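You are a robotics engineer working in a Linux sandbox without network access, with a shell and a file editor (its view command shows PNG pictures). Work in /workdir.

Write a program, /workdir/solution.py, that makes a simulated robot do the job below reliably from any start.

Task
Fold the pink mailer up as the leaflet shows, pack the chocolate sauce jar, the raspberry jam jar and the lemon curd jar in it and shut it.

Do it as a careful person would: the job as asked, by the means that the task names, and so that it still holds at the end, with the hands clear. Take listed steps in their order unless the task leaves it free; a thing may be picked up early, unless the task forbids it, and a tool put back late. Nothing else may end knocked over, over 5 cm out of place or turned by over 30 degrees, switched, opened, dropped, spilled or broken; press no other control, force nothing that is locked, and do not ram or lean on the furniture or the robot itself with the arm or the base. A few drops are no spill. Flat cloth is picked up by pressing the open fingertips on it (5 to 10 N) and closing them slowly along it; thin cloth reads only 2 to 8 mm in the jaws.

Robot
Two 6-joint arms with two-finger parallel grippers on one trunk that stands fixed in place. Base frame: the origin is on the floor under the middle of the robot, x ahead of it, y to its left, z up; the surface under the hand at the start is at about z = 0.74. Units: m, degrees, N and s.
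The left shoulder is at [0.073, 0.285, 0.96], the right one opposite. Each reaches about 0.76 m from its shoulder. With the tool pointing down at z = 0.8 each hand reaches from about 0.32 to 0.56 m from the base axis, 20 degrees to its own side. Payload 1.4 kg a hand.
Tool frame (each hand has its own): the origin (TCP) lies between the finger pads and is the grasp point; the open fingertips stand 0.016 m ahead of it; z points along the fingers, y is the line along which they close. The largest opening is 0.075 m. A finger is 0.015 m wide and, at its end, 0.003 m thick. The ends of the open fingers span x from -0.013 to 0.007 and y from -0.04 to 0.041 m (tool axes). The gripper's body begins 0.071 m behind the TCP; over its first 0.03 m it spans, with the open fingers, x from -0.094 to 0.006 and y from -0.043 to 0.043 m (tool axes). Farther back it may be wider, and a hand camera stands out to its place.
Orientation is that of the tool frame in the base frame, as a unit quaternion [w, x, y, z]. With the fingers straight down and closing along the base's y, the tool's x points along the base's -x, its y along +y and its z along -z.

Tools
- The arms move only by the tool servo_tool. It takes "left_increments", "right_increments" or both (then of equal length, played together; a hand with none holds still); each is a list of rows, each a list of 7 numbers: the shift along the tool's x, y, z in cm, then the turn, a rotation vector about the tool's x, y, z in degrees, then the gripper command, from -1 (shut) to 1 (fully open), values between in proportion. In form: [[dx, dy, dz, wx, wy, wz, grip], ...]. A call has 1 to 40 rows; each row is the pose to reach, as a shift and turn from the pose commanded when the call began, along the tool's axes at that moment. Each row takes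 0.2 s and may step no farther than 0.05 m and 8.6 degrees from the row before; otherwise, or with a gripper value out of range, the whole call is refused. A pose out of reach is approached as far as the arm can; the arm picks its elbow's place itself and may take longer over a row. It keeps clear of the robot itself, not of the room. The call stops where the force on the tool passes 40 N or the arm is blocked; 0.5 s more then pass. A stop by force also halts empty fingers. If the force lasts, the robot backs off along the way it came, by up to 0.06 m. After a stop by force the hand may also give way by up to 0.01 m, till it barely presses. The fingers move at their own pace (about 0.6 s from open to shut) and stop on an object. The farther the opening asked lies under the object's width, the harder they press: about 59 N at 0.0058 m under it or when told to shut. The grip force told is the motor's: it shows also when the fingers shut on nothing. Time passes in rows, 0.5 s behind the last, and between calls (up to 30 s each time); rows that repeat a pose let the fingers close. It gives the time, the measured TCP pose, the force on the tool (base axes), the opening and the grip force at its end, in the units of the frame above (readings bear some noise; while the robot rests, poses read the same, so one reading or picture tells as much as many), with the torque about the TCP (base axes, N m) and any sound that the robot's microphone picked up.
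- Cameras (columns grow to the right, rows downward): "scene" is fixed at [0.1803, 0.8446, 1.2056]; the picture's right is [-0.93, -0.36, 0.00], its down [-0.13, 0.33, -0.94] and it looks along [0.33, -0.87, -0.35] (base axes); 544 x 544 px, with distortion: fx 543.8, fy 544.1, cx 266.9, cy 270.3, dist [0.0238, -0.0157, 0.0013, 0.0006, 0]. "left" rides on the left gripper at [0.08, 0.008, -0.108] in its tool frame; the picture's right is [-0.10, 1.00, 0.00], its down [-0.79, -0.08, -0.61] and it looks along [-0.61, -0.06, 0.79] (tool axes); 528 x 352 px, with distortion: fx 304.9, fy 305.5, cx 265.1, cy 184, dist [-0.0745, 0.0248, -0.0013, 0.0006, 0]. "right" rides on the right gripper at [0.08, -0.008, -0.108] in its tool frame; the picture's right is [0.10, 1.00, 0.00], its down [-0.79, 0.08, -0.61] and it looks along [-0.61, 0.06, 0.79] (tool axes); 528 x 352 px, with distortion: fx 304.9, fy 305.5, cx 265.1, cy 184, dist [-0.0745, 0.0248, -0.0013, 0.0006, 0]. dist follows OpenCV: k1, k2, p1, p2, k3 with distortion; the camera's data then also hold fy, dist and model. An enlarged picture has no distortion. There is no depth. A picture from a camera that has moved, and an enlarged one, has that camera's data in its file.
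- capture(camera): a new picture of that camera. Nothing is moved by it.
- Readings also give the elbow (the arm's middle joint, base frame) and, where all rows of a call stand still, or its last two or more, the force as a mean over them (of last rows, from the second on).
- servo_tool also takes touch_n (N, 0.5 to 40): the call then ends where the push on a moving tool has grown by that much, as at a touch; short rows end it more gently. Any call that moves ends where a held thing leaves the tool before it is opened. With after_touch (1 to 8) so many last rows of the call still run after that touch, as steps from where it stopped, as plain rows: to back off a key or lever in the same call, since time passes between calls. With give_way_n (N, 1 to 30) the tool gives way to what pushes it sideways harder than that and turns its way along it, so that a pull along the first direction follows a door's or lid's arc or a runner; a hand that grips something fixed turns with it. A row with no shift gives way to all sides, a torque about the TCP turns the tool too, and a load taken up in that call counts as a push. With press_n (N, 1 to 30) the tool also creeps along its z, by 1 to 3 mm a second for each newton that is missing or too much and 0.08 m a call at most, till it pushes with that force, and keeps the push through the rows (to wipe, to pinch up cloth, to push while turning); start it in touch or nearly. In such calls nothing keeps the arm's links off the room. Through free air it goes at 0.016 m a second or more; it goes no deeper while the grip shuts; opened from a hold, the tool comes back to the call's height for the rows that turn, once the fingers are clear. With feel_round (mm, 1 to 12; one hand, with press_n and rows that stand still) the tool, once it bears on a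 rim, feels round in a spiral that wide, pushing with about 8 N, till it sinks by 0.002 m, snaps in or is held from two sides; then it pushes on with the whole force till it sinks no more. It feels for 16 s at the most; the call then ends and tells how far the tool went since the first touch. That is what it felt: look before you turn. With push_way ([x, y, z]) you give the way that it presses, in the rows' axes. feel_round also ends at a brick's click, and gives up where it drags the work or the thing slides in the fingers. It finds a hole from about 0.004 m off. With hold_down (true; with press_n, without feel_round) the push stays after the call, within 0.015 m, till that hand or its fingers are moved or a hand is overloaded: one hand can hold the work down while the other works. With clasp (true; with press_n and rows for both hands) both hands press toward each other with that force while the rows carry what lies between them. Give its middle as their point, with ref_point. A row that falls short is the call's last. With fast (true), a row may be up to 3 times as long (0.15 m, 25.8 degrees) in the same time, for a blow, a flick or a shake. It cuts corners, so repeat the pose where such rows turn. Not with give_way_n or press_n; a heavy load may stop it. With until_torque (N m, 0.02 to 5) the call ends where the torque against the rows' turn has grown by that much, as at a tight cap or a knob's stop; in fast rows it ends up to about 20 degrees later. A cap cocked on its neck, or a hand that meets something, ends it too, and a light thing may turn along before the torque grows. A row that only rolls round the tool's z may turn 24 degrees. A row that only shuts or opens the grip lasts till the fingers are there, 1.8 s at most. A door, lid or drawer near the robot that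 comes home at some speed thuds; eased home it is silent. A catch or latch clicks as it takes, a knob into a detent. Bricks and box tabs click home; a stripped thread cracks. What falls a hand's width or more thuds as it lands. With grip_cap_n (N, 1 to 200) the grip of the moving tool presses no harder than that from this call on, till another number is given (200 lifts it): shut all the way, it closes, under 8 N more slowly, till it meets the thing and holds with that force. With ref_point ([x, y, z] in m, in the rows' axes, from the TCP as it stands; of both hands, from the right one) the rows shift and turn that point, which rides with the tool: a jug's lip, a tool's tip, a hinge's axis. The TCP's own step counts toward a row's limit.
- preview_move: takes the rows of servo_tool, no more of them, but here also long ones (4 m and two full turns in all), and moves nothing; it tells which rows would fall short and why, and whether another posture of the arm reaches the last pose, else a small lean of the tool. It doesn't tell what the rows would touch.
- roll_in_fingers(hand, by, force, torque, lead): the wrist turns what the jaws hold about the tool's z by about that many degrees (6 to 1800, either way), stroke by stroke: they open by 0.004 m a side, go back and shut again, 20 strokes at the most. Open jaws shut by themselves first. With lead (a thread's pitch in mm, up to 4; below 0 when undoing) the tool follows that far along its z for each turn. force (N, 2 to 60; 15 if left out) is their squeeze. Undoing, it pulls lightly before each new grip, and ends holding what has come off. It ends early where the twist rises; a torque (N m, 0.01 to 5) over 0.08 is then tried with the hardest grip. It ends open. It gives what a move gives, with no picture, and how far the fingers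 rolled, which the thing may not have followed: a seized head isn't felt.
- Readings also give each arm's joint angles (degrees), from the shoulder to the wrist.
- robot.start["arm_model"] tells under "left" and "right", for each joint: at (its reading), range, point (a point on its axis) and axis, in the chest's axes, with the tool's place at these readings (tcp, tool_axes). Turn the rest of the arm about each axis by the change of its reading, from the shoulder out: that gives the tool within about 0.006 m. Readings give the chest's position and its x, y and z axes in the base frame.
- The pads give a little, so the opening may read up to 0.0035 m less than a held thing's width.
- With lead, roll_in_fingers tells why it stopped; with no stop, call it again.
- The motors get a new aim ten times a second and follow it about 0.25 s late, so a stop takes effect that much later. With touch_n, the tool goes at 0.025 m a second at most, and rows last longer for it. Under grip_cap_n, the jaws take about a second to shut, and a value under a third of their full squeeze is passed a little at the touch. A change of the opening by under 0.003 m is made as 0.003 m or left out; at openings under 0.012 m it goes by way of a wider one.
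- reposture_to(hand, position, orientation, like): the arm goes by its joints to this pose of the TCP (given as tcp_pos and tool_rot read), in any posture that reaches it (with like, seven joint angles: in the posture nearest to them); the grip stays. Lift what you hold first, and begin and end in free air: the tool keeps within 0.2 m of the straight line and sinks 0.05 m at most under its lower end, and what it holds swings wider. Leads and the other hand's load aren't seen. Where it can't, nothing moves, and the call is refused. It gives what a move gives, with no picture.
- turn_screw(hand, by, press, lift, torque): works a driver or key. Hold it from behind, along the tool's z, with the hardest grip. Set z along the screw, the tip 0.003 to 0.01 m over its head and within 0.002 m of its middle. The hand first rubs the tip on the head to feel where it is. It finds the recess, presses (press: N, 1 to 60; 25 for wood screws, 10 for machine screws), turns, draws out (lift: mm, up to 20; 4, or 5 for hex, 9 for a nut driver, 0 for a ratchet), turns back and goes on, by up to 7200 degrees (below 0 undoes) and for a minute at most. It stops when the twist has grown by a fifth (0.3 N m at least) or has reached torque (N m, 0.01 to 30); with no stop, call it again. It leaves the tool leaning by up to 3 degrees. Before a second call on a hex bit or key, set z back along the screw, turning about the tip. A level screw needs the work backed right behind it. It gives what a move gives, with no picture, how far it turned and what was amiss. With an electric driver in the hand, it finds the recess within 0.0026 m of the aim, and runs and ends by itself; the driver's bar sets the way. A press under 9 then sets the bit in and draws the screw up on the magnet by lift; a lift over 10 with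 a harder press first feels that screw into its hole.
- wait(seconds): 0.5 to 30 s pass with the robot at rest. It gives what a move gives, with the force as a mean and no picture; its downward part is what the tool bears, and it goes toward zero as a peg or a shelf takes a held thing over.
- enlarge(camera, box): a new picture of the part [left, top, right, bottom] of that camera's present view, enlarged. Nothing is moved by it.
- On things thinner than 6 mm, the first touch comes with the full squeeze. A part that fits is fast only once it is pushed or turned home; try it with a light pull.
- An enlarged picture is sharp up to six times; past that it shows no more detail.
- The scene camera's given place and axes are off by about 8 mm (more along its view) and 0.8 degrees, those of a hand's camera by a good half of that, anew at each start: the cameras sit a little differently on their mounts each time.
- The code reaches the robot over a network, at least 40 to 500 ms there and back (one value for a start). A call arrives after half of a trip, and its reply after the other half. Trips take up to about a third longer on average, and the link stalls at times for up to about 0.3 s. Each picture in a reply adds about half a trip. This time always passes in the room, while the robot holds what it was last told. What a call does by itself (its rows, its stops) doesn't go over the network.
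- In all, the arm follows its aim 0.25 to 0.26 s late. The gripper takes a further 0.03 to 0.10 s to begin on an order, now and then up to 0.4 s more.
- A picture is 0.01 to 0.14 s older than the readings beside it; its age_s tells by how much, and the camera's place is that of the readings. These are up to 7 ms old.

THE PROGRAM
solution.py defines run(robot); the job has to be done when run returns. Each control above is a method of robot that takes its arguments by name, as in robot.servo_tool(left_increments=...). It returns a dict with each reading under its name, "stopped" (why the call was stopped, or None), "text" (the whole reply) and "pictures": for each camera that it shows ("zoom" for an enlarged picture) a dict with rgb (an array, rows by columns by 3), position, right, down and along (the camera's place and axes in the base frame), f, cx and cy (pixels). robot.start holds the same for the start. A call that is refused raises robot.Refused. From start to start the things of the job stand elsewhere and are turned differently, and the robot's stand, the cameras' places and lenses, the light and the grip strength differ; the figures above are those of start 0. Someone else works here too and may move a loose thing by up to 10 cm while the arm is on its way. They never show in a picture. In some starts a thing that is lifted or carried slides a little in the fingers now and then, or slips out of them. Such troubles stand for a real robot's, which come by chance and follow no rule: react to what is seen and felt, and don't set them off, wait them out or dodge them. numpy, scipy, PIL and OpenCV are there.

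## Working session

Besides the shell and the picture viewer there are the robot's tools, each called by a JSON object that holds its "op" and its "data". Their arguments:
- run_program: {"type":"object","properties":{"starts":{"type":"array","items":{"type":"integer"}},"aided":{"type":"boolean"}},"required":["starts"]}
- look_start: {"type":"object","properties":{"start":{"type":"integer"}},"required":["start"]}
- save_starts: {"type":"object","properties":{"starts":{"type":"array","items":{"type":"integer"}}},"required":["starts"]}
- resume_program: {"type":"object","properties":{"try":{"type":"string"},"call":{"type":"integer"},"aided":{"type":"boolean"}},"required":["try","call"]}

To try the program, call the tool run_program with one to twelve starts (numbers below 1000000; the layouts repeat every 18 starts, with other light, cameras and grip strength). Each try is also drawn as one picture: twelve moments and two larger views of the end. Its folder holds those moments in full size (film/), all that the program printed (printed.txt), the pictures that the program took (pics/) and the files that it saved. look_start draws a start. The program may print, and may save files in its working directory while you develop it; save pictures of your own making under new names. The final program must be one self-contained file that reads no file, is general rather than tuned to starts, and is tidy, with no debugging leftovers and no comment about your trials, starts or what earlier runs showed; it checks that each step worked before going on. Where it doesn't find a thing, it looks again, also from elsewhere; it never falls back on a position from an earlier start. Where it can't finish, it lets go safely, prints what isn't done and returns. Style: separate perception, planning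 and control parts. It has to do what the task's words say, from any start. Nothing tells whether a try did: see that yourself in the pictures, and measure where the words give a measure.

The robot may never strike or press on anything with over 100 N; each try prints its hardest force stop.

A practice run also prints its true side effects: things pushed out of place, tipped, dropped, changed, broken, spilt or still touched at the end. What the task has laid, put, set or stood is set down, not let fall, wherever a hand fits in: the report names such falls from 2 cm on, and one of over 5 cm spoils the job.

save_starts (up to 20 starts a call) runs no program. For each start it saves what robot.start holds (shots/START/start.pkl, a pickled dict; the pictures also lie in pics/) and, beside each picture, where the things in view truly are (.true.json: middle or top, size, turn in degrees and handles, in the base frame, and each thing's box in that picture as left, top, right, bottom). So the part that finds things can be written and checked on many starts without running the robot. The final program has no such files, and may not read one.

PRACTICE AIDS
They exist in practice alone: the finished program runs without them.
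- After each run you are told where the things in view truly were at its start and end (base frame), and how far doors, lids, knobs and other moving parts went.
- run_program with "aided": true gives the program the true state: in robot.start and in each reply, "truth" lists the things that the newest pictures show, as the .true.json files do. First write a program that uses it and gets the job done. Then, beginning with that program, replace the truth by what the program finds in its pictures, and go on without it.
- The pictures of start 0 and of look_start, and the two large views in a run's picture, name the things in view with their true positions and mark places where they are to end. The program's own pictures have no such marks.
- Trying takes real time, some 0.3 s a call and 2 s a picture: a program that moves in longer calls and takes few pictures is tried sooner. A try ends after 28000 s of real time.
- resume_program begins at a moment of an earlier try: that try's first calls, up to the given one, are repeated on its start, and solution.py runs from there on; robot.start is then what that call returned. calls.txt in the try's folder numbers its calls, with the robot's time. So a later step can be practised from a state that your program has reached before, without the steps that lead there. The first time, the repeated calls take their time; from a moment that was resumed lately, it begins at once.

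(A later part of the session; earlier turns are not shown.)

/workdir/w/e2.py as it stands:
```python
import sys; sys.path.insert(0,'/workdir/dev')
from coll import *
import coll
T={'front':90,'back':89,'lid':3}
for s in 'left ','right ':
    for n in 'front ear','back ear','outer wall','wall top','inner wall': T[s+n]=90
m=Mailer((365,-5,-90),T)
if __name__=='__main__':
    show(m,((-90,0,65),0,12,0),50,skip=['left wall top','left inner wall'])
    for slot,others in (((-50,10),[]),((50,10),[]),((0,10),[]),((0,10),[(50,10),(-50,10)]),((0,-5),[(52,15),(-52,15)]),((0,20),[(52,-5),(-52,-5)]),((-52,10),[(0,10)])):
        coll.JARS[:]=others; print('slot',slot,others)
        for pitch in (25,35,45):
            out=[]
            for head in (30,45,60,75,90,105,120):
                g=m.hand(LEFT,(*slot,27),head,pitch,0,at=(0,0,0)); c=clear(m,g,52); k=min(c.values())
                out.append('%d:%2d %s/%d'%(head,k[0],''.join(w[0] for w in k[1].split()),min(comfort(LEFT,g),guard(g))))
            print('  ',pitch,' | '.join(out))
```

```bash
cd /workdir; cat dev/s4_job.py
```

```text
from s3_ctl import *


def note(*a): pass
def rep(*a, **k): pass
def checkpoint(*a): pass
def cheat(*a): pass
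def zoom(*a): pass


# ----------------------------------------------------------------------------------------------
# The job
# ----------------------------------------------------------------------------------------------
WORKPLACE = Mailer((345, 0, -90))
CREASING = np.array([320, -20, -110])
SLANTED = np.array([355, -30, -120])
REST = ((-250, -20, 200), 60, 15)
OVERVIEW = ((-130, 60, 250), 80, 0, -5)
SURVEY = [((-100, 50, 110), 110, -20, -30), ((10, -30, 170), 120, 20, -15), ((-60, -40, 180), 90, 15, 10),
          ((-220, 30, 240), 0, 25, 5), ((-100, 50, 150), -10, 20, -10), ((-90, 20, 110), -20, 0, 15)]
BOTH = (LEFT, RIGHT)
BACK_STROKE = {10: (7, -70, 246, 90, 0, -45), 40: (7, -62, 246, 90, 0, -45), 100: (7, -62, 246, 85, 0, -45),
               108: (7, -62, 238, 45, 18, -32), 111: (5, -62, 190, 15, 15, -20), 113: (3, -62, 140, 10, 15, -18),
               115: (0, -62, 104, 10, 15, -16), 150: (0, -62, 106, 10, 15, -5), 165: (-22, -62, 106, 10, 15, -5)}
EAR_STROKES = {'front ear': {-22: (-73, 0, 25, 15), 10: (-72, 0, 32, 20), 45: (-75, 0, 42, 8), 90: (-78, 0, 42, 0), 135: (-75, 0, 28, -8),
                             170: (-71, 0, 15, -16)},
               'back ear': {-22: (73, 125, -27, -28), 10: (72, 125, -22, -36), 45: (75, 130, -16, -40), 90: (78, 145, -9, -38),
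                            135: (76, 152, -8, -42), 170: (72, 155, -8, -43)}}
SIDE_STROKE = {14: (12, 1, 1, 216, 0, 15, -45), 54: (45, 5, 4, 216, 0, 20, -45), 84: (75, 5, 4, 216, 0, 25, -40),
               117: (91, 16, 12, 216, 20, 30, -25), 152: (91, 50, 12, 216, 55, 32, -12), 187: (91, 84, 13, 216, 72, 32, 0),
               202: (90, 85, 27, 216, 66, 32, 0), 215: (90, 87, 38, 221, 56, 32, 0), 240: (90, 88, 62, 230, 41, 32, 0),
               250: (90, 88, 72, 229, 30, 32, 0)}
FRONT_STROKE = {55: (-101, 12), 95: (-101, 5), 125: (-106, 0), 165: (-106, 10)}


def lookup(table, key):
    return [np.interp(key, list(table), column) for column in zip(*table.values())]


def sprung(angle):
    return .63 * (angle - 18)


def stations(begin, end, step):
    return np.linspace(begin, end, int(np.ceil(abs(end - begin) / step)) + 1)


class Job:
    def __init__(self, robot):
        self.rig, self.mailer = Rig(robot), None
        self.scene = {k: v for k, v in robot.start['pictures']['scene'].items() if k != 'rgb'}

    def travel(self, paths, floor=0):
        things = [self.mailer.cloud()] if self.mailer else []
        things += [np.array(block((x - JAR_RADIUS, x + JAR_RADIUS), (y - JAR_RADIUS, y + JAR_RADIUS), [TABLE + JAR_HEIGHT])) for x, y in getattr(self, 'jars', {}).values()]
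        self.rig.travel(paths, Skyline(np.concatenate([np.zeros((0, 3)), *things]), floor))

    def rest(self, *sides, height=150):
        self.travel({side: WORKPLACE.hand(side, *REST) for side in sides}, height)

    def find_blank(self):
        rig = self.rig
        self.travel({side: Goal(WORKPLACE.hand(side, *OVERVIEW), OPENING) for side in BOTH}, 200)
        self.mailer = Mailer(search_mailer([rig.look(side) for side in BOTH], {}, (380, 0, 0), (200, 280, 180)))
        self.rest(*BOTH)

    def calibrate(self):
        rig, sightings, mount_fits = self.rig, [], {}
        stand = Mailer(np.clip(self.mailer.place, (320, -60, -90), (370, 60, -90)))
        for side, arm in rig.arms.items():
            views = []
            for spot in SURVEY:
                self.travel({side: Goal(stand.hand(side, *spot), OPENING)}, 90)
                rig.move({side: arm.goal})
                views.append(rig.look(side))
                found = locate_camera(views[-1], self.mailer)
                if found:
                    sightings.append((side, arm.angles - arm.offset, *found))
            mount_fits[side] = fit_mount(views, arm.nominal_mount)
            self.rest(side)
        offsets, mounts, self.mailer, errors = solve_calibration(
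            sightings, {side: arm.nominal_mount for side, arm in rig.arms.items()}, mount_fits, self.mailer)
        note('calibration', errors, offsets, self.mailer.place)
        for side, arm in rig.arms.items():
            arm.offset, arm.mount = offsets[side], mounts[side]

    def press(self, poses, force, at=TIP, jaw=0):
        """Set fingertips down at the poses and lean on them."""
        rig = self.rig
        rig.reach({side: Goal(shifted(pose, 8 * UP), jaw, at=at) for side, pose in poses.items()}, step=20)
        rig.move({side: [Goal(shifted(pose, -2 * UP), at=at), Goal(pose, force=-force * UP, at=at)] for side, pose in poses.items()}, step=5, hold=1)

    def lift_off(self, *sides, by=40):
        rig = self.rig
        poses = {side: rig.arms[side].pose for side in sides}
        for side in sides:
            rig.arms[side].trim = np.zeros(6)
        rig.move({side: [pose, shifted(pose, 8 * UP)] for side, pose in poses.items()}, step=6)
        rig.move({side: shifted(pose, by * UP) for side, pose in poses.items()})

    def drag(self, place, force=5):
        rig, begin = self.rig, self.mailer.place

        def hands(m):
            return {side: m.hand(side, (-200, 0, CARD), 20, 25, 0, at=(4, 0, 16)) for side in BOTH}
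        self.travel({side: Goal(shifted(pose, 50 * UP), 0) for side, pose in hands(self.mailer).items()}, 80)
        self.press(hands(self.mailer), force, (4, 0, 16))

        for share in (.2, .4, .6, .8, 1, 1, 1):
            self.mailer = Mailer(begin + (place - begin) * share, self.mailer.angles)
            goals = {}
            for side, pose in hands(self.mailer).items():
                way = (pose - rig.arms[side].pose)[:3, 3] * (1, 1, 0)
                rig.arms[side].learn(.5)
                goals[side] = Goal(pose, force=force * (.4 * way / max(norm(way), 4) - UP))
            rig.move(goals, step=8)
        rep(self, LEFT, 'dragged'); rep(self, RIGHT, 'dragged')
        self.lift_off(*BOTH, by=80)

    def observe(self, side, loose=(), spot=((-165, -65, 115), 40, 10, 0)):
        rig = self.rig
        self.travel({side: self.mailer.hand(side, *spot)}, 0)
        rig.move({side: rig.arms[side].goal})
        rig.look(side)
        cheat(self)

    def withdraw(self, side, by=50):
        arm = self.rig.arms[side]
        arm.trim, pose = np.zeros(6), arm.pose
        self.rig.move({side: [pose, nudge(pose, (0, 0, -10, 0, 0, 0))]}, step=5)
        self.rig.move({side: nudge(pose, (0, 0, -by, 0, 0, 0))}, step=20)

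    def jar_pose(self, side, place, height=0):
        out = np.array(place) - arm_base(side)[:2]
        poses = [frame(hand_rotation(np.degrees(np.arctan2(out[1], out[0])), pitch), (*place, TABLE + 24 + height)) for pitch in range(10, 61, 5)]
        return next((pose for pose in poses if comfort(side, shifted(pose, 40 * UP)) > 10), poses[-1])

    def move_jar(self, side, place, target):
        rig, pose = self.rig, self.jar_pose(side, place)
        self.travel({side: Goal(shifted(pose, 60 * UP), OPENING)}, 90)
        rig.reach({side: pose}, within=3)
        rig.grip(side, 0, 40)
        rep(self, side, 'jar')
        end = frame(turn(UP * 0) @ pose[:3, :3], (*target, pose[2, 3]))
        rig.move({side: [shifted(pose, 15 * UP), shifted(end, 15 * UP)]})
        rig.reach({side: end}, step=6, within=3)
        rig.grip(side, OPENING)
        rig.move({side: shifted(end, 80 * UP)})

    def flip(self, side, edge, crease, head, pitch, top, strokes=0):
        """Lift a flat panel by its edge with one pad while the other fingertip stands in its crease."""
        rig, arm, m = self.rig, self.rig.arms[side], self.mailer
        edge, crease = np.array([*edge, CARD]), np.array([*crease, CARD])
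        span = norm(crease - edge)
        inward = (crease - edge) / span
        way = np.sign(inward[:2] @ polar(head + 90))
        wide, good = min(span + 11, OPENING), 0

        def stance(roll, opening, jaw, down=0, push=0, share=1., rise=0):
            at = finger_tip(way, opening) + (4 * np.sign(pitch), 0, 0)
            pose = m.hand(side, crease + 6 * inward + rise * UP, head, pitch, -way * roll, at)
            return Goal(pose, jaw, m.vector(side, push * inward - down * UP), at * (1, -side * share, 1))
        self.travel({side: stance(-2.5, wide, wide, rise=90)}, 0)
        rig.reach({side: stance(-2.5, wide, wide, rise=8)}, step=20)
        rig.move({side: stance(-2.5, wide, wide, rise=-2)}, step=5)
        for _ in range(6):
            press, jaw = 14 if good else 20, span - 20
            rig.move({side: stance(-2.5, wide, wide, press, 0, .35)}, step=12, swing=5, hold=1)
            rep(self, side, 'down', finger_tip(way, arm.opening))
            rig.move({side: [stance(-2.5, span + 6, j, press, 4, .7) for j in np.linspace(wide - 4, jaw, 7)]}, grip_cap_n=10, hold=2)
            rep(self, side, 'close', finger_tip(way, arm.opening))
            if good and not strokes:
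                rig.grip(side, 0, 14)
                rep(self, side, 'shut', finger_tip(way, arm.opening))
                jaw = 0
            grasp = arm.opening + 2
            if grasp > jaw + 10:
                rig.move({side: [stance(roll, grasp, jaw, np.interp(roll, (15, 38, 65), (press, 12, 10)),
                                        np.interp(roll, (15, 38, 65), (4, -1, -2.5))) for roll in np.linspace(2, top, 6)]}, swing=6, grip_cap_n=15)
                rep(self, side, 'rolled', finger_tip(way, arm.opening))
                good += arm.opening > jaw + 4
            if arm.opening < 20:
                return
            if arm.opening < 42 and not jaw:
                return
            rig.move({side: [stance(.35 * top, grasp, jaw, 12), stance(.35 * top, wide - 2, wide - 2, 12)]}, swing=5, hold=1)
            if arm.opening < 20 or good == strokes > 0:
                return
        raise Trouble('a panel would not lift')

    def front_grip(self, side, m, x, angle, radius=32, pitch=18, down=0, jaw=0):
        """Goal for a pinch on the front wall, `radius` from its hinge, when the wall stands at `angle`."""
        point = (x, -56.5 - radius * polar(angle)[0], CARD / 2 + radius * polar(angle)[1])
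        return Goal(m.hand(side, point, 0, pitch, 90 - angle, at=(4, 0, 16)), jaw, -down * UP, (4, 0, 16 + radius))

    def fold_front(self, side, top=158):
        rig, m = self.rig, self.mailer
        self.flip(side, (25, -119.3), (25, -56.5), 0, 18, 52)

        def grip(angle, radius, down=0, jaw=0):
            return self.front_grip(side, m, 25, angle, radius, 18, down, jaw)
        rig.move({side: grip(90, 5, 8)}, grip_cap_n=60, hold=2)
        rep(self, side, 'pinched')
        rig.move({side: [grip(112, 5, 7), grip(90, 5, 5), grip(62, 5)]}, swing=5)
        rig.grip(side, 16)
        rig.reach({side: grip(62, 32, 0, 16)}, within=2.5)
        rig.grip(side, 0, 60)
        rep(self, side, 'regripped')
        rig.move({side: [grip(angle, 32, 6) for angle in (75, 90, 105, 120)]}, swing=6)
        for angle in (135, 147, top):
            rig.move({side: grip(angle, 32, 7)}, swing=5, hold=1)
            rep(self, side, 'pinch rolled')
        rig.move({side: [grip(130, 32, 5), grip(105, 32, 3), grip(88, 32, 1)]}, swing=6)
        self.mailer = m.but({'front': 84})

    def carry(self, side, place, x, angle, radius=32, pitch=18):
        begin = self.mailer.place
        stops = [Mailer(begin + (place - begin) * share, self.mailer.angles) for share in np.linspace(0, 1, 5)[1:]]
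        self.rig.reach({side: [self.front_grip(side, m, x, angle, radius, pitch) for m in stops]}, step=12, swing=4, within=2)
        self.mailer = stops[-1]

    def regrip(self, side, x, angle, radius=32, pitch=18):
        """Slide the pinch along the front wall."""
        rig = self.rig
        rig.grip(side, 20)
        rig.reach({side: self.front_grip(side, self.mailer, x, angle, radius, pitch, 0, 20)}, step=20, within=2.5)
        rig.grip(side, 0, 60)
        rep(self, side, 'regripped')

    def start_back(self, side, top=46, x=-55):
        rig = self.rig
        self.regrip(side, x, 86)
        self.carry(side, CREASING, x, 86)
        rep(self, side, 'carried')
        m = self.mailer
        self.hold(-side, (-65, 100), 45, 35, -20, 0, 14)

        def lifted(angle, force):
            goal = self.front_grip(side, m.tipped(np.array([0, 56.5, CARD / 2]), (-angle, 0, 0)), x, 86)
            goal.force = m.vector(side, (0, *(force * polar(90 - angle))))
            return goal
        self.sweep(side, [lifted(a, 2) for a in np.linspace(12, top, 4)], [lifted(a, 0) for a in np.linspace(top - 10, 20, 3)])
        self.withdraw(-side, 30)
        rig.move({side: [lifted(12, 0), lifted(0, -1)]}, step=12)
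        rep(self, side, 'down')
        rig.grip(side, 30)
        self.withdraw(side, 60)
        self.mailer = m.but({'back': 18})
        rep(self, side, 'out')

    def hold(self, side, point, head, pitch, roll=0, jaw=0, force=18):
        pose = self.mailer.hand(side, (*point, CARD)[:3], head, pitch, roll, at=(4, 0, 16))
        self.travel({side: Goal(shifted(pose, 90 * UP), jaw)}, 100)
        self.press({side: pose}, force, (4, 0, 16), jaw)
        rep(self, side, 'hold')

    def sweep(self, side, goals, back, gain=.7):
        rig = self.rig
        for k, goal in enumerate(goals + goals[-1:]):
            rig.follow(side, goal, gain, step=12)
            if k % 2 == 0 or k == len(goals): rep(self, side, 'sweep')
        rig.arms[side].trim = np.zeros(6)
        if back:
            rig.move({side: [Goal(goal.pose, goal.jaw) for goal in back]}, step=12)
            rep(self, side, 'sprung')

    def back_goal(self, side, angle, load=0):
        lid, x, y, head, pitch, roll = lookup(BACK_STROKE, angle)
        name = 'tuck' if y > 229 else 'lid' if y > 120 else 'back'
        m = self.mailer.but({'back': angle, 'lid': min(lid, lid * load)})
        return m.against(side, name, (x, y), head, pitch, roll, load * 180 / (y - 56.5))

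    def raise_back(self, side, top):
        rig, m = self.rig, self.mailer
        rest = m.angles['back']
        after = sprung(top) if rest < 50 or top > 120 else 80
        first = self.back_goal(side, rest - 6).pose
        first = shifted(first, UP * max(0, TABLE + 6 - apply(first, TIP)[2]))
        self.travel({side: Goal(shifted(first, m.vector(side, (-50, 20, 60))), 0)}, 0)
        rig.reach({side: [shifted(first, m.vector(side, (-40, 0, 5))), first]}, step=20, within=3)
        rep(self, side, 'under')
        angles = [a for a in (*range(20, 101, 16), 108, 111, 113, 115, 128, 140, 150, 160) if rest < a < top - 3] + [top]
        self.sweep(side, [self.back_goal(side, a, ramp(a - rest, -10, 40)) for a in angles],
                   [self.back_goal(side, a) for a in [*(a for a in angles[-2::-1] if a > after - 14), after - 14]])
        pose = rig.arms[side].goal.pose
        rig.move({side: shifted(pose, m.vector(side, (-70, 0, 60)))})
        self.mailer = m.but({'back': after})

    def front_goal(self, side, angle, load=0):
        y, roll = lookup(FRONT_STROKE, angle)
        return self.mailer.but({'front': angle}).against(side, 'front', (-35, y), 10, 15, roll, 3.5 * load)

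    def raise_front(self, side, top):
        rig, m = self.rig, self.mailer
        rest, after = m.angles['front'], sprung(top)
        first = self.front_goal(side, rest - 14).pose
        self.travel({side: Goal(shifted(first, 60 * UP), 0)}, 120)
        rig.reach({side: first}, step=20, within=3)
        self.sweep(side, [self.front_goal(side, a, ramp(a - rest, -10, 40)) for a in stations(rest + 5, top, 16)],
                   [self.front_goal(side, a) for a in stations(top - 8, after - 14, 12)])
        rig.move({side: shifted(rig.arms[side].goal.pose, 60 * UP)})
        self.mailer = m.but({'front': after})

    def ear_goal(self, side, name, angle, load=0):
        y, head, pitch, roll = lookup(EAR_STROKES[name], angle)
        return self.mailer.but({part(side, name): angle}).against(side, name, (-141, y), head, pitch, roll, 1.3 * load)

    def fold_ear(self, side, name, top=172):
        rig, m = self.rig, self.mailer
        rest, after = m.angles[part(side, name)], sprung(top)
        first = self.ear_goal(side, name, rest - 15).pose
        self.travel({side: Goal(nudge(first, (0, 0, -70, 0, 0, 0)), 0)}, 0)
        rig.reach({side: first}, step=20, within=2.5)
        rep(self, side, 'by ' + name)
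        self.sweep(side, [self.ear_goal(side, name, a, ramp(a - rest, -10, 20)) for a in stations(rest + 5, top, 20)],
                   [self.ear_goal(side, name, a) for a in stations(top - 10, after - 15, 15)])
        self.withdraw(side, 60)
        self.mailer = m.but({part(side, name): after})

    def side_goal(self, side, fold, load=0):
        """Goal for the inner finger on the side flap when its three creases together are folded that far."""
        *creases, x, jaw, pitch, roll = lookup(SIDE_STROKE, fold)
        m = self.mailer.but({part(side, name): angle for name, angle in zip(('outer wall', 'wall top', 'inner wall'), creases)})
        return m.against(side, 'inner wall', (-x, 0), 90, pitch, roll, load, jaw, finger_tip(-1, jaw) + (3, 0, 0))

    def take_front(self, side, x=-65, pitch=25):
        rig, m = self.rig, self.mailer
        around = self.front_grip(side, m, x, m.angles['front'], 32, pitch, 0, 30)
        self.travel({side: Goal(nudge(around.pose, (0, 0, -70, 0, 0, 0)), 30)}, 100)
        rig.reach({side: around}, step=20, within=2.5)
        rig.grip(side, 0, 60)
        rep(self, side, 'took front')

    def raise_side(self, side):
        rig, m = self.rig, self.mailer
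        self.take_front(-side)
        held = self.front_grip(-side, m, -65, 89, 32, 25)
        first = self.side_goal(side, 14).pose
        first = shifted(first, UP * (TABLE + 8 - apply(first, TIP)[2]))
        self.travel({side: Goal(shifted(first, m.vector(side, (-45, 0, 50))), 0)}, 100)
        rig.reach({-side: [held, shifted(held.pose, 45 * UP)], side: shifted(first, m.vector(side, (-40, 0, 3)))}, step=15, within=2.5)
        rep(self, -side, 'lifted')
        rig.reach({side: first}, step=15, within=3)
        rep(self, side, 'under')
        held.force = -5 * UP
        rig.move({-side: [held.pose, held], side: self.side_goal(side, 22)}, step=10, hold=1)
        rep(self, -side, 'lowered')
        self.sweep(side, [self.side_goal(side, a, 1) for a in stations(35, 117, 16)], [])
        self.leave_side(side)
        self.mailer = m.but({'front': 89, part(side, 'outer wall'): 40, part(side, 'wall top'): 15})

    def let_go(self, side):
        self.rig.grip(side, 30)
        self.withdraw(side, 70)

    def leave_side(self, side):
        self.rig.arms[side].trim = np.zeros(6)
        self.rig.move({side: [self.side_goal(side, a) for a in (100, 84, 66, 50)]}, step=12)
        rep(self, side, 'left')
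        self.rig.move({side: shifted(self.rig.arms[side].goal.pose, self.mailer.vector(side, (-45, 0, 40)))})

    def roll_side(self, side):
        rig = self.rig
        first = self.side_goal(side, 22).pose
        self.travel({side: Goal(shifted(first, self.mailer.vector(side, (-50, 0, 60))), 0)}, 0)
        rig.reach({side: [shifted(first, self.mailer.vector(side, (-45, 0, 5))), first]}, within=3)
        rep(self, side, 'hooked')
        self.sweep(side, [self.side_goal(side, a, 1) for a in stations(45, 117, 16)], [])
        self.roll_over(side)

    def roll_over(self, side):
        rig, arm = self.rig, self.rig.arms[side]
        for fold in stations(130, 250, 12):
            rig.follow(side, self.side_goal(side, fold, 2 * (fold < 205)), .5, step=10, grip_cap_n=15)
            if fold > 185: rep(self, side, 'roll %d' % fold, finger_tip(-1, rig.arms[side].opening))
        checkpoint(self, 'rolled')
        self.seat(side)

    def seat(self, side):
        rig, arm, m = self.rig, self.rig.arms[side], self.mailer

        def clamp(jaw, z, roll=0, down=0):
            return Goal(m.hand(side, (-100 + max(0, jaw - 10) / 2, 0, z), 90, 32, roll, (3, 0, 16)), jaw, -down * UP)
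        z = m.local(side, apply(arm.pose, (3, 0, 16)))[2]
        for jaw, squeeze in ((20, 15), (8, 15), (0, 25), (0, 40)):
            rig.move({side: clamp(jaw, z + 1)}, grip_cap_n=squeeze, hold=3)
            rep(self, side, 'squeeze %d' % squeeze, finger_tip(-1, arm.opening))
        checkpoint(self, 'squeezed')
        rig.move({side: clamp(0, z, 6, 8)}, hold=2)
        rep(self, side, 'pushed', finger_tip(-1, arm.opening))
        rig.move({side: clamp(0, z)}, hold=2)
```

```bash
cd /workdir; cat dev/s2_see.py
```

```text
from s1_geom import *

# ----------------------------------------------------------------------------------------------
# Perception
# ----------------------------------------------------------------------------------------------


def ramp(value, low, high):
    return np.clip((value - low) / (high - low), 0, 1)


def sample(image, pixels):
    grid = np.atleast_3d(pixels.astype(np.float32)) if pixels.ndim == 3 else pixels.astype(np.float32)[None]
    values = cv2.remap(image, grid[..., 0], grid[..., 1], cv2.INTER_LINEAR, borderValue=0)
    return values if pixels.ndim == 3 else values[0]


def camera_pose(picture):
    axes = Rotation.from_matrix(np.c_[picture['right'], picture['down'], picture['along']]).as_matrix()
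    return frame(axes, np.array(picture['position']) * 1000)


class View:
    """A hand camera's picture, prepared for finding things in it."""

    def __init__(self, picture, camera, mount, opening):
        self.rgb, self.camera = picture['rgb'], camera
        self.focal = np.array([picture['f'], picture.get('fy', picture['f'])])
        self.centre = np.array([picture['cx'], picture['cy']])
        self.distortion = np.array(picture.get('dist', np.zeros(5)), float)
        self.smooth = image = cv2.GaussianBlur(self.rgb.astype(np.float32), (0, 0), .8) + 4
        self.red, self.blue = np.log(image[..., 0] / image[..., 1]), np.log(image[..., 2] / image[..., 1])
        self.pink = (ramp(np.minimum(self.red + 1.5 * self.blue, 2 * self.red), .02, .14) * ramp(self.red, 1.15, .95)
                     * ramp(image[..., 0], 45, 70))
        self.slope = cv2.Sobel(image, cv2.CV_32F, 1, 0) / 8, cv2.Sobel(image, cv2.CV_32F, 0, 1) / 8
        self.light = image.mean(2)
        self.clear = np.ones(self.pink.shape, np.float32)
        bar = [(x, y, z) for x in (6, -94) for y in (-62, 62) for z in (-62, -75)]
        for solid in [(FINGER + (0, opening / 2, 0)) * (1, which, 1) for which in (1, -1)] + [bar]:
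            self.hide(apply(inverse(mount), solid))

    def hide(self, corners):
        """Leave out what a convex solid, given in the camera's frame, covers."""
        hull = cv2.convexHull(self.project(corners).astype(np.int32))
        cv2.fillConvexPoly(self.clear, hull, 0)
        cv2.polylines(self.clear, [hull], True, 0, 13)

    def project(self, points):
        x, y = np.moveaxis(points[..., :2] / np.maximum(points[..., 2:], 5), -1, 0)
        k1, k2, p1, p2, k3 = self.distortion
        r = np.minimum(x * x + y * y, 2)
        return np.stack([x * k + 2 * p1 * x * y + p2 * (r + 2 * x * x),
                         y * k + p1 * (r + 2 * y * y) + 2 * p2 * x * y], -1) * self.focal + self.centre

    def pixels(self, points):
        return self.project(apply(inverse(self.camera), points))

    def card_edges(self, pixels, normals, reach):
        """Along each normal: offsets, and how much each looks like an edge with pink card behind it."""
        steps = np.arange(-reach - 3., reach + 4)
        at = pixels[:, None] + steps[None, :, None] * normals[:, None]
        gx, gy = (sample(slope, at) for slope in self.slope)
        nx, ny = normals[:, None, None, 0], normals[:, None, None, 1]
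        across, along, pink = norm(gx * nx + gy * ny), norm(gx * ny - gy * nx), sample(self.pink, at)
        before, here, after = across[:, 2:-4], across[:, 3:-3], across[:, 4:-2]
        contrast = np.maximum(here - 1.5 * along[:, 3:-3], 0) / (sample(self.light, at)[:, 3:-3] + 25)
        weight = ((here >= before) * (here > after) * pink[:, :-6] * (1 - .4 * pink[:, 5:-1])
                  * contrast ** 2 / (contrast ** 2 + .04 ** 2) * sample(self.clear, at)[:, 3:-3])
        return steps[3:-3] + np.clip((after - before) / (4 * here - 2 * before - 2 * after + 1e-6), -.5, .5), weight


class Rim:
    """The part of the card's cut edges that a camera (posed in the mailer's frame) should see."""

    def __init__(self, view, camera, angles):
        frames, eye, to_camera = panel_frames(angles), camera[:3, 3], inverse(camera)
        facing = np.sign(((eye - frames[:, :3, 3]) * frames[:, :3, 2]).sum(1))
        flat = RIM_POINT + np.outer(facing[RIM_PANEL], UP * CARD / 2)
        points = placed(frames, RIM_PANEL, flat)
        pixels = view.project(apply(to_camera, points))
        along, out = (view.project(apply(to_camera, placed(frames, RIM_PANEL, flat + d))) - pixels for d in (RIM_ALONG, RIM_OUT))
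        length = norm(along) + 1e-9
        normals = along[:, ::-1] * (1, -1) / length[:, None]
        outward = (normals * out).sum(1)
        keep = (apply(to_camera, points)[:, 2] > 40) & (np.abs(outward) > .12) & (sample(view.clear, pixels) > .99)
        keep[keep] = in_sight(frames, eye, points[keep], RIM_PANEL[keep])
        self.view, self.panel, self.flat, self.pixels = view, RIM_PANEL[keep], flat[keep], pixels[keep]
        self.normals, self.length = (normals * np.sign(outward)[:, None])[keep], np.minimum(length, 1.5)[keep]

    def matches(self, sigma):
        """Offsets of nearby picture edges from each rim point, and their weights."""
        if not len(self.panel):
            return np.zeros((0, 1)), np.zeros((0, 1))
        offsets, weights = self.view.card_edges(self.pixels, self.normals, int(2.5 * sigma + 1))
        return offsets, weights * np.exp(-.5 * (offsets / sigma) ** 2)

    def support(self, sigma=1.5):
        return self.matches(sigma)[1].max(1)

    def agreement(self, names=NAMES):
        """Share of the named panels' visible rim that lies on a picture edge."""
        weight = self.length * np.isin(self.panel, [NAMES.index(name) for name in names])
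        return (weight * ramp(self.support(), .1, .3)).sum() / (weight.sum() + 5)

    def motion(self, camera, frames):
        moved = self.view.project(apply(inverse(camera), placed(frames, self.panel, self.flat)))
        return ((moved - self.pixels) * self.normals).sum(1)


def align(views, model, spread, sigmas=(7, 5, 3.5, 2.5, 1.7, 1.2, 1, 1)):
    """Fit x, of prior 0 +- spread, so that model(x) = (cameras, angles) lays the rim on the pictures' edges."""
    x, prior = np.zeros(len(spread)), np.diag(1 / np.square(spread, dtype=float))
    for sigma in sigmas:
        information, pull = prior.copy(), -prior @ x
        cameras, angles = model(x)
        varied = [(c, panel_frames(a)) for c, a in map(model, x + .05 * np.eye(len(x)))]
        for k, view in enumerate(views):
            rim = Rim(view, cameras[k], angles)
            offsets, weights = rim.matches(sigma)
            total = weights.sum(1)
            weight = rim.length * total / (total + .25) / (2 * sigma) ** 2
            slope = np.array([rim.motion(c[k], frames) / .05 for c, frames in varied])
            information += (slope * weight) @ slope.T
            pull += slope @ (weight * (weights * offsets).sum(1) / (total + 1e-9))
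        x += np.linalg.solve(information, pull)
    return x, information


def locate_camera(view, mailer):
    """Pose of a camera in the mailer's frame from one picture of it, when its reading is degrees off."""
    camera = inverse(mailer.pose) @ view.camera
    rim = Rim(view, camera, mailer.angles)
    if len(rim.panel) < 60:
        return None
    weights = view.card_edges(rim.pixels, rim.normals, 70)[1].astype(np.float32)
    weights = cv2.blur(cv2.dilate(weights, np.ones((1, 5))), (5, 1)) * rim.length[:, None]
    slope = np.array([rim.motion(nudge(camera, np.r_[0, 0, 0, e * .1]), panel_frames(mailer.angles)) / .1 for e in np.eye(3)])
    wide = np.arange(-9, 9.1, .5)
    turns = np.stack(np.meshgrid(wide, wide, np.arange(-7.5, 7.6, 1.5)), -1).reshape(-1, 3)
    columns = np.clip(np.round(turns @ slope).astype(int) + 70, 0, 140)
    camera = nudge(camera, np.r_[0, 0, 0, turns[weights[np.arange(len(weights)), columns].sum(1).argmax()]])
    x, information = align([view], lambda x: ([nudge(camera, x)], mailer.angles), [20, 20, 20, 5, 5, 5], (7, 7, 5, 5, 3.5, 2.5, 1.7, 1.2, 1, 1))
    camera = nudge(camera, x)
    return (camera, information) if Rim(view, camera, mailer.angles).agreement() > .7 else None


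def search_mailer(views, angles, centre, span):
    """Coarse search for the place (x, y, yaw) at which the card's shape covers the pink in the pictures."""
    frames = panel_frames(angles)
    inside = placed(frames, FACE_PANEL[::3], FACE_POINT[::3])
    halo = RIM_POINT[::6] + 14 * RIM_OUT[::6]
    free = panel_at(halo[:, :2]) < 0
    halo = placed(frames, RIM_PANEL[::6][free], halo[free])
    halo = halo[halo[:, 2] < 8]
    points, signs = np.r_[inside, halo], np.r_[np.ones(len(inside)), -np.ones(len(halo))]
    evidence = [cv2.blur(view.clear * (2 * view.pink - 1), (5, 5)) for view in views]
    best, span = np.array(centre, float), np.array(span, float)
    for step in (np.array([16, 16, 7.]), np.array([5, 5, 2.])):
        xs, ys, yaws = (c + np.arange(-(s // d), s // d + 1) * d for c, s, d in zip(best, span, step))
        shifts = np.stack(np.meshgrid(xs, ys, [0.]), -1).reshape(-1, 1, 3)
        found = []
        for yaw in yaws:
            world = apply(on_table(0, 0, yaw), points) + shifts
            score = sum(sample(e, view.pixels(world)) for e, view in zip(evidence, views)) @ signs
            found.append((score.max(), *shifts[score.argmax(), 0, :2], yaw))
        best, span = np.array(max(found)[1:]), step * 1.3
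    return best


def fit_mailer(views, mailer, loose=(), spread=(12, 12, 5)):
    """The mailer with its place, and the creases in `loose` (name -> degrees of doubt), fitted to the views."""
    loose = dict(loose)
    n = 3 + len(loose)

    def believed(x):
        return Mailer(mailer.place + x[:3], {**mailer.angles, **{name: mailer.angles[name] + d for name, d in zip(loose, x[3:n])}})

    def model(x):
        m = believed(x)
        return [inverse(m.pose) @ nudge(view.camera, x[n + 6 * k:]) for k, view in enumerate(views)], m.angles
    x, _ = align(views, model, [*spread, *loose.values(), *[1, 1, 1, .25, .25, .25] * len(views)])
    return believed(x), [Rim(view, camera, believed(x).angles) for view, camera in zip(views, model(x)[0])]


def scan_crease(views, mailer, names, candidates):
    """The angle, of the candidates, at which the named creases best explain the pictures."""
    def score(angle):
        angles = mailer.but(dict.fromkeys(names, angle)).angles
        rims = [Rim(view, inverse(mailer.pose) @ view.camera, angles) for view in views]
        return sum(((rim.support(2.5) - .2) * rim.length).sum() for rim in rims)
    return max(candidates, key=score)


def fit_mount(views, mount):
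    """How a camera sits off its nominal mount, from the silhouette of the open fingers; with its information."""
    image = cv2.GaussianBlur(np.mean([view.rgb[..., 0] for view in views], 0).astype(np.float32), (0, 0), .7)
    points, ways, hands = [], [], []
    for which in (1, -1):
        for line in FINGER_SILHOUETTE:
            for a, b in zip(np.array(line[:-1]) * (1, which, 1), np.array(line[1:]) * (1, which, 1)):
                for share in np.linspace(.2, .85, int(np.clip(norm(b - a) / 3, 3, 10))):
                    points.append(a + (b - a) * share), ways.append((b - a) / norm(b - a)), hands.append(which)
    points, ways = np.array(points), np.array(ways)

    def pixels(x, points=points):
        return views[0].project(apply(inverse(nudge(mount, x)), points))
    x, prior = np.zeros(6), np.diag(1 / np.square([3, 3, 5.5, .45, .45, .45]))
    along = pixels(x, points + ways) - pixels(x)
    normals = along[:, ::-1] * (-1, 1) * (np.array(hands) / norm(along))[:, None]

    def contrast(x):
        return np.clip(sample(image, pixels(x) + 3 * normals) - sample(image, pixels(x) - 3 * normals), -60, 60).sum()
    x = max((np.array([a, b, c, 0, 0, 0.]) for a in range(-11, 12) for b in range(-11, 12) for c in (-10, 0, 10)), key=contrast)
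    for reach in (7, 6, 5, 4, 3, 3, 2, 2):
        steps = np.arange(-reach, reach + .01, .25)
        at = pixels(x)[:, None] + steps[None, :, None] * normals[:, None]
        rise = np.maximum(sample(image, at + .5 * normals[:, None]) - sample(image, at - .5 * normals[:, None]), 0)
        offset = (rise ** 2 * steps).sum(1) / ((rise ** 2).sum(1) + 1e-6)
        weight = 2 * (rise.max(1) > 6) / (1 + (3 * offset / reach) ** 2)
        slope = np.array([((pixels(x + .01 * e) - pixels(x)) * normals).sum(1) / .01 for e in np.eye(6)])
        information = prior + (slope * weight) @ slope.T
        x = x + np.linalg.solve(information, slope @ (weight * offset) - prior @ x)
    return x, information


def whitener(information, floor):
    return np.linalg.cholesky(np.linalg.inv(np.linalg.inv(information) + np.diag(np.square(floor)))).T


def solve_calibration(sightings, mounts, mount_fits, mailer):
    """Joint offsets and camera mounts of both arms, and the place of the blank that they looked at.

    A sighting is (side, joint angles, camera pose in the mailer's frame, its information).
    """
    weights = [whitener(s[3], [.7, .7, .7, .15, .15, .15]) for s in sightings]
    mount_weights = {side: whitener(fit[1], [.5, .5, .5, .05, .05, .05]) for side, fit in mount_fits.items()}

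    def unpack(x):
        return x[:3], {LEFT: x[3:9], RIGHT: x[9:15]}, {LEFT: x[15:21], RIGHT: x[21:27]}

    def errors(x):
        shift, offsets, tilts = unpack(x)
        to_mailer = inverse(on_table(*(mailer.place + shift)))
        return [weight @ difference(camera, to_mailer @ nudge(arm_chain(side, angles + offsets[side])[0] @ mounts[side], tilts[side]))
                for (side, angles, camera, _), weight in zip(sightings, weights)]

    def residuals(x):
        tilts = unpack(x)[2]
        return np.concatenate([*errors(x), x[3:15] / 1.6, *(mount_weights[s] @ (tilts[s] - mount_fits[s][0]) for s in tilts)])
    x = least_squares(residuals, np.r_[np.zeros(15), mount_fits[LEFT][0], mount_fits[RIGHT][0]], max_nfev=6).x
    shift, offsets, tilts = unpack(x)
    return offsets, {side: nudge(mounts[side], tilts[side]) for side in tilts}, Mailer(mailer.place + shift), norm(np.array(errors(x)))
```

```bash
cd /workdir; cat dev/harness.py dev/coll.py dev/last.sh; cat w/e3.py; ls runs | tail -30; ls shots | head -30
```

```text
"""Development only: counts calls, logs the truth, saves checkpoints."""
import pickle, os, re, time, traceback, sys
from s4_job import *
import s4_job
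np.set_printoptions(precision=1, suppress=True, linewidth=170)
_log=None
def log(*a):
    global _log
    if _log is None: _log=open('log.txt','w',buffering=1)
    print(*a,file=_log)
SHORT={'front wall':'front','back wall':'back','lid':'lid','tuck flap':'tuck','lid wing':'wing'}
def canon_name(n):
    n=n.replace('pink mailer ','').replace('lid wing','wing')
    return {'front wall':'front','back wall':'back','tuck flap':'tuck'}.get(n,n)
def abbr(n): return ''.join(w[:1] if w!='wing' else 'W' for w in n.split()) if ' ' in n else n
class Spy:
    def __init__(s,robot,n=0):
        s.r=robot; s.start=robot.start; s.Refused=robot.Refused; s.n=n; s.truth={}; s.ang={}; s.job=None; s.verbose=0; s.shots=[]; s.last=robot.start; s.see(robot.start)
    def see(s,r):
        for t in r.get('truth',[]):
            s.truth[t['name']]=t
            if 'now' in t and t['name'].startswith('pink'): s.ang[canon_name(t['name'])]=t['now']
    def __getattr__(s,name):
        if name.startswith('__'): raise AttributeError(name)
        f=getattr(s.r,name)
        def call(**k):
            r=f(**k); s.n+=1; s.see(r)
            if 'time' in r: s.last=r
            if r.get('stopped'): log(f'#{s.n} STOP',r['stopped'][:200])
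            for l in r['text'].split('\n'):
                if not any(l.startswith(x) for x in('time','left_','right_','chest','left joints','right joints','stops so','stopped','new picture','picture')) and name!='capture' and name!='enlarge': log(f'#{s.n}  >',l.replace('out of reach, approached as far as the arm can','OOR')[:170])
            return r
        return call
    def true_mailer(s):
        m=s.truth['pink mailer']; return Mailer((m['centre'][0]*1000,m['centre'][1]*1000,m['yaw']),{k:v for k,v in s.ang.items() if k in NAMES})
    def state(s):
        if 'pink mailer' not in s.truth: return ''
        m=s.truth['pink mailer']
        return '(%.0f %.0f %.0f%s) '%(m['centre'][0]*1000,m['centre'][1]*1000,m['yaw'],' tilt%.0f'%m['tilt'] if m.get('tilt',0)>1.5 else '')+' '.join('%s:%.0f'%(abbr(k),v) for k,v in s.ang.items() if abs(v)>1.5)
def rep(job,side,tag='',at=TIP):
    a=job.rig.arms[side]; s=job.rig.robot; m=job.mailer; at=np.multiply(at,(1,-side,1))
    f=m.pose[:3,:3].T@a.load*(-side,1,1)
    log(f'#{s.n}',tag,a.name[0],np.round(m.local(side,apply(a.pose,at))).astype(int),'miss',np.round(m.pose[:3,:3].T@a.miss(at)*(-side,1,1)).astype(int),'w%.0f/%.0f'%(a.opening,s.last[a.name+'_grasp_force']),'F',np.round(f).astype(int),s.state())
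def checkpoint(job,tag=''):
    s=job.rig.robot; job.rig.robot=None
    pickle.dump((job,s.truth,s.ang),open(f'ck_{s.n}.pkl','wb')); job.rig.robot=s
    m=job.mailer
    log(f'== CK {s.n} {tag} t={s.last.get("time")}',s.state())
    if m is not None: log('   believed',m.place,' '.join('%s:%.0f'%(abbr(k),v) for k,v in m.angles.items() if abs(v)>1.5))
def cheat(job):
    t=job.rig.robot.true_mailer(); job.mailer=Mailer(t.place+(4.5,.4,0),{**job.mailer.angles,**t.angles})
def jar_true(job,key):
    return [np.array(t['centre'][:2])*1000+(4.5,.4) for n,t in job.rig.robot.truth.items() if key in n and 'goal' not in n][0]
def begin(robot,run=None,call=0,cheating=False):
    if cheating: s4_job.cheat=cheat
    spy=Spy(robot,call)
    if run is None: job=Job(spy)
    else:
        job,truth,ang=pickle.load(open(f'/workdir/runs/{run}/ck_{call}.pkl','rb')); job.rig.robot=spy
        spy.truth={**truth,**spy.truth}; spy.ang={**ang,**spy.ang}
    spy.job=job
    look=Rig.look
    def spied(rig,side):
        v=look(rig,side); a=rig.arms[side]
        spy.shots.append(dict(n=spy.n,side=side,pic={k:getattr(v,k) for k in('rgb','focal','centre','distortion')},camera=v.camera,mount=a.mount,opening=a.opening,
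            other=rig.arms[-side].pose,place=None if job.mailer is None else job.mailer.place,angles=None if job.mailer is None else dict(job.mailer.angles),truth=dict(spy.truth),ang=dict(spy.ang)))
        pickle.dump(spy.shots,open('shots.pkl','wb')); return v
    Rig.look=spied
    s4_job.zoom=zoom; s4_job.note=log; s4_job.rep=rep; s4_job.checkpoint=checkpoint
    return job
def zoom(job,centre=(0,0,50),half=190):
    """enlarged scene picture around a point of the mailer"""
    s=job.rig.robot; p=job.scene; d=apply(job.mailer.pose,centre)/1000-np.array(p['position']); z=d@p['along']
    u,v,h=p['cx']+p['f']*(d@p['right'])/z,p['cy']+p['f']*(d@p['down'])/z,p['f']*half/1000/z
    s.enlarge(camera='scene',box=[int(max(0,u-h)),int(max(0,v-h)),int(min(543,u+h)),int(min(543,v+h))])
def load_view(s):
    p=s['pic']; return View(dict(rgb=p['rgb'],f=p['focal'][0],fy=p['focal'][1],cx=p['centre'][0],cy=p['centre'][1],dist=p['distortion']),s['camera'],s['mount'],s['opening'])

def guarded(f):
    def run(robot):
        try: f(robot)
        except Exception as e: log('FAILED',traceback.format_exc()[-420:])
    return run
"""Development only: clearance of the hand from the card."""
from s1_geom import *
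from scipy.spatial import ConvexHull, Delaunay
from scipy.ndimage import distance_transform_edt
np.set_printoptions(precision=1, suppress=True, linewidth=170)
DT=np.array([distance_transform_edt(PANEL_MAP!=k)/2 for k in range(len(NAMES))])
def surf(pts,step):
    pts=np.array(pts,float); h=ConvexHull(pts); out=[]
    for a,b,c in pts[h.simplices]:
        n=int(max(norm(a-b),norm(b-c),norm(a-c))/step)+1
        out+=[a+(b-a)*i/n+(c-a)*j/n for i in range(n+1) for j in range(n+1-i)]
    out=np.array(out); return out[np.unique(np.round(out/step*1.3),axis=0,return_index=True)[1]]
def box(x,y,z): return [(a,b,c) for a in x for b in y for c in z]
F1=surf([(5,0,16),(5,2.4,16),(-4,0,16),(-4,2.4,16),(5,7,-11),(5,0,-11),(-15,0,4),(-15,3,4),(-29,0,-11),(-29,5,-11)],2)
F2=surf([(5,7,-11),(5,1,-11),(-29,1,-11),(-29,5,-11),(5,22.4,-48),(5,2.5,-48),(-45,1.5,-27),(-76,2.5,-48),(-76,18,-48)],4)
F3=surf([(5,22.4,-48),(5,2.5,-48),(-76,2.5,-48),(-76,18,-48),(5,22.4,-71),(5,2.5,-71),(-94,2.5,-57),(-94,20,-57),(-94,20,-71),(-94,2.5,-71)],4)
FING=np.r_[F1,F2,F3]
cyl=lambda x,r,zs:[(x+r*np.cos(a),r*np.sin(a),z) for a in np.arange(0,6.28,.52) for z in zs]
BODY=np.r_[surf(box((-94,6),(-43,43),(-71,-101)),5),surf(cyl(-44,32,(-101,-200)),6)]
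CAM=np.r_[surf(box((72,102),(-22,22),(-100,-135)),5),surf(box((0,72),(-8,8),(-110,-125)),5)]
def cloud(opening):
    f=FING+(0,opening/2,0); pts=np.r_[f,f*(1,-1,1),BODY,CAM]
    lab=np.r_[np.where(np.r_[FING,FING][:,2]>8,0,1),np.full(len(BODY),2),np.full(len(CAM),3)]
    return pts,lab
LAB=['tip','finger','body','cam','wrist']
JARS=[]
SIDE=[LEFT]
HOUS=surf([(x,30*np.cos(a),30*np.sin(a)) for a in np.arange(0,6.28,.52) for x in (-45,76)],8)
def housing(pose):
    _,p,ax=arm_chain(SIDE[0],joints_for(SIDE[0],pose)[0]); x=-ax[4]
    if x@(p[4]-p[0])<0: x=-x
    y=np.cross(ax[5],x); return apply(inverse(pose),p[4]+HOUS@np.array([x,y,np.cross(x,y)]))
def distances(m,pose,opening):
    pts,lab=cloud(opening); h=housing(pose); pts=np.r_[pts,h]; lab=np.r_[lab,np.full(len(h),4)]; P=apply(inverse(m.pose)@pose,pts); fr=panel_frames(m.angles); D=[]
    for k in range(len(NAMES)):
        L=apply(inverse(fr[k]),P); c=np.round((L[:,:2]+MAP_ORIGIN)*2).astype(int); cc=np.clip(c,0,np.array(PANEL_MAP.shape[::-1])-1)
        D.append(np.hypot(DT[k][cc[:,1],cc[:,0]]+norm(c-cc)/2,np.maximum(np.abs(L[:,2])-1.5,0)))
    D.append(P[:,2]); D.append(np.min([np.hypot(np.maximum(norm(P[:,:2]-j)-22,0),np.maximum(P[:,2]-42,0)) for j in JARS]+[np.full(len(P),999)],axis=0)); return np.array(D),lab,pts
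def clear(m,pose,opening,skip=()):
    """smallest clearance per hand part; skip: panels that the fingers may touch"""
    D,lab,pts=distances(m,pose,opening); out={}
    for j,l in enumerate(LAB):
        d=D[:,lab==j].min(1)
        if j<2:
            for n in skip: d[(NAMES+['table','jar']).index(n)]=999
        out[l]=(round(float(d.min())),(NAMES+['table','jar'])[d.argmin()])
    return out
def show(m,spec,opening=0,skip=(),side=LEFT,**k):
    g=m.hand(side,*spec,**k); c=clear(m,g,opening,skip); W=arm_chain(side,joints_for(side,g)[0])[1]
    print(np.round(spec[0]).astype(int),spec[1:],'cf%d'%comfort(side,g),' '.join(f'{l}:{d}({n})' for l,(d,n) in c.items()),'W',W[5].round().astype(int))
def showg(m,goal,tag='',skip=(),side=LEFT):
    g=goal.pose; c=clear(m,g,goal.jaw or 0,skip); W=arm_chain(side,joints_for(side,g)[0])[1]
    print(tag,m.local(side,apply(g,goal.at)).round().astype(int),'cf%d'%comfort(side,g),' '.join(f'{l}:{d}({n})' for l,(d,n) in c.items()),'W',W[5].round().astype(int))
def guard(pose,opening=0):
    P=apply(pose,cloud(opening)[0][::7]); return np.maximum(P[:,0]-155,P[:,2]-855).min()
def room(pose,opening=0):
    """margin from the leaflet"""
    P=apply(pose,cloud(opening)[0][::7]); return np.maximum(580+.3*(P[:,2]-740)-P[:,0],80-P[:,1]).min()
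def rate(side,poses):
    return round(min(comfort(side,p) for p in poses)),round(min(guard(p) for p in poses)),round(min(room(p) for p in poses))
def table(f,side,xs,ys,yaws):
    for yaw in yaws:
        for y in ys: print('yaw',yaw,'y',y,' | '.join('%d: %3d %3d %3d'%(x,*rate(side,f(Mailer((x,y,yaw))))) for x in xs))
def skeleton(side,pose):
    p=arm_chain(side,joints_for(side,pose)[0])[1]
    return {'upper':(p[1],p[2]),'fore':(p[2],p[3]),'link':(p[3],p[4]),'hand':(p[4],apply(pose,(-44,0,-75))),'cam':(apply(pose,(0,0,-117)),apply(pose,(95,0,-117))),'finger':(apply(pose,(-44,0,-75)),apply(pose,(0,0,10)))}
RAD={'upper':40,'fore':35,'link':45,'hand':45,'cam':20,'finger':20}
def gap(pl,pr,n=2):
    A,B=skeleton(LEFT,pl),skeleton(RIGHT,pr); out=[]
    for a in A:
        for b in B:
            d=norm(np.linspace(*A[a],12)[:,None]-np.linspace(*B[b],12)[None]).min()
            out.append((round(d-RAD[a]-RAD[b]),a,b))
    return sorted(out)[:n]
#!/bin/bash
# last.sh [cols scale regex]
cd /workdir; d=$(ls -d runs/*/ | tail -1); cat $d/log.txt
fs=$(ls $d/pics/*.png 2>/dev/null | grep -v '/000_' | grep -E "${3:-.}")
[ -n "$fs" ] && python3 dev/mont.py w/a.png ${1:-4} ${2:-0.6} $fs
exit 0
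from e2 import *
from s4_job import *
m0=m
hold=lambda m:m.hand(RIGHT,(-65,-56.5,33),0,25,0,at=(4,0,16))
print('jars')
for lid in (-15,-22):
  m=m0.but({'lid':lid})
  for slot in (-49,0,49):
    coll.JARS[:]=[(x,0) for x in (-49,0,49) if x!=slot]; out=[]
    for pitch in (15,25,35):
      for head in (0,10):
        g=m.hand(LEFT,(slot,0,27),head,pitch,0,at=(0,0,0)); c=clear(m,g,56); k=min(c.values())
        out.append('%d/%d:%2d %s/%d'%(pitch,head,k[0],''.join(w[0] for w in k[1].split()),min(comfort(LEFT,g),guard(g))))
    print(lid,slot,' | '.join(out))
coll.JARS[:]=[]
print('lid back')
for a,h,p,r in ((12,60,45,20),(0,60,45,20),(-20,60,38,15),(-40,60,30,10),(-55,60,25,5)):
    m=m0.but({'lid':a}); g=m.against(LEFT,'lid',(-70,205),h,p,r)
    g=m.hand(LEFT,m.point('lid',(-70,205,4)),h,p,r)
    showg(m,Goal(g,0),a,skip=[]); print('     gap',gap(g,hold(m),1))
print('wing')
W={-22: (125, -27, -28), 10: (125, -22, -36), 45: (130, -16, -40), 90: (145, -9, -38),135: (152, -8, -42), 170: (155, -8, -43)}
W2={-22: (90, 0, -40), 10: (90,10,-40), 45: (90,20,-35), 90: (90,30,-30),135: (90,40,-20), 170: (90,45,-10)}
for Wt in (W,W2):
  for a in (-22,10,45,90,135,170):
    m=m0.but({'lid':-20,'left wing':a}); g=m.against(LEFT,'wing',(-135,167),*lookup(Wt,a))
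    showg(m,g,a,skip=['left wing']); print('     gap',gap(g.pose,hold(m),1))
print('tuck')
for head,pitch in ((0,18),(0,35),(20,25)):
 for lid in (-20,):
  for t in (0,40,80,105):
    m=m0.but({'lid':lid,'tuck':t,'left wing':88,'right wing':88})
    g=m.hand(LEFT,m.point('tuck',(-45,244,0)),0,pitch,lid+t,at=(4,0,16))
    showg(m,Goal(g,0),(pitch,t),skip=['tuck']); print('     gap',gap(g,hold(m),1))
021_start9
022_start9
023_start9
024_start9
025_start9
026_start9
027_start9
028_start9
029_start9
030_start9
031_start9
032_start9
033_start9
034_start9
035_start9
036_start9
037_start9
038_start9
039_start9
040_start9
041_start9
042_start9
043_start9
044_start9
045_start9
046_start9
047_start9
048_start9
049_start9
050_start9
0
1
10
11
12
13
14
15
16
17
2
3
4
5
6
7
8
9
```

```bash
cd /workdir; ls runs/050_start9/pics | tail; tail -8 runs/050_start9/log.txt; cat w/e2.py | head -20; ls w | head -80
```

```text
519_zoom.json
519_zoom.png
529_right.json
529_right.png
540_left.json
540_left.png
581_left.json
581_left.png
582_zoom.json
582_zoom.png
#505  > the right forearm leant on something, up to 9 N
#506  > the right forearm leant on something, up to 8 N
#507  > the right forearm leant on something, up to 9 N
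#507  > heard: click, click
#507 hold l [-95   1  66] miss [ 2 -1  2] w50/0 F [ 0  1 21] (360 -11 -91) low:90 lwt:80 lfe:90 liw:99 lbe:90 front:90 back:88 riw:86 lid:4 rwt:93 rbe:90 row:90 rfe:90
#508  > the right forearm leant on something, up to 9 N
== CK 514 tray t=863.1 (362 -12 -90) low:90 lwt:80 lfe:90 liw:99 lbe:90 front:90 back:89 riw:86 lid:3 rwt:93 rbe:90 row:90 rfe:90
   believed [366.5 -11.6 -90. ] front:90 back:89 lid:3 lfe:90 lbe:90 low:90 lwt:80 liw:99 rfe:90 rbe:90 row:90 rwt:93 riw:86
import sys; sys.path.insert(0,'/workdir/dev')
from coll import *
import coll
T={'front':90,'back':89,'lid':3}
for s in 'left ','right ':
    for n in 'front ear','back ear','outer wall','wall top','inner wall': T[s+n]=90
m=Mailer((365,-5,-90),T)
if __name__=='__main__':
    show(m,((-90,0,65),0,12,0),50,skip=['left wall top','left inner wall'])
    for slot,others in (((-50,10),[]),((50,10),[]),((0,10),[]),((0,10),[(50,10),(-50,10)]),((0,-5),[(52,15),(-52,15)]),((0,20),[(52,-5),(-52,-5)]),((-52,10),[(0,10)])):
        coll.JARS[:]=others; print('slot',slot,others)
        for pitch in (25,35,45):
            out=[]
            for head in (30,45,60,75,90,105,120):
                g=m.hand(LEFT,(*slot,27),head,pitch,0,at=(0,0,0)); c=clear(m,g,52); k=min(c.values())
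                out.append('%d:%2d %s/%d'%(head,k[0],''.join(w[0] for w in k[1].split()),min(comfort(LEFT,g),guard(g))))
            print('  ',pitch,' | '.join(out))
a.png
cal1.py
design.py
e1.py
e2.py
e3.py
fing.py
fing2.py
fit1.pkl
fit1.py
fric.py
g.py
leaf.png
rect.png
rect.py
rect2.py
scenes0.png
scenes1.png
stiff.py
t1.py
t2.py
t_cal.py
top.py
```

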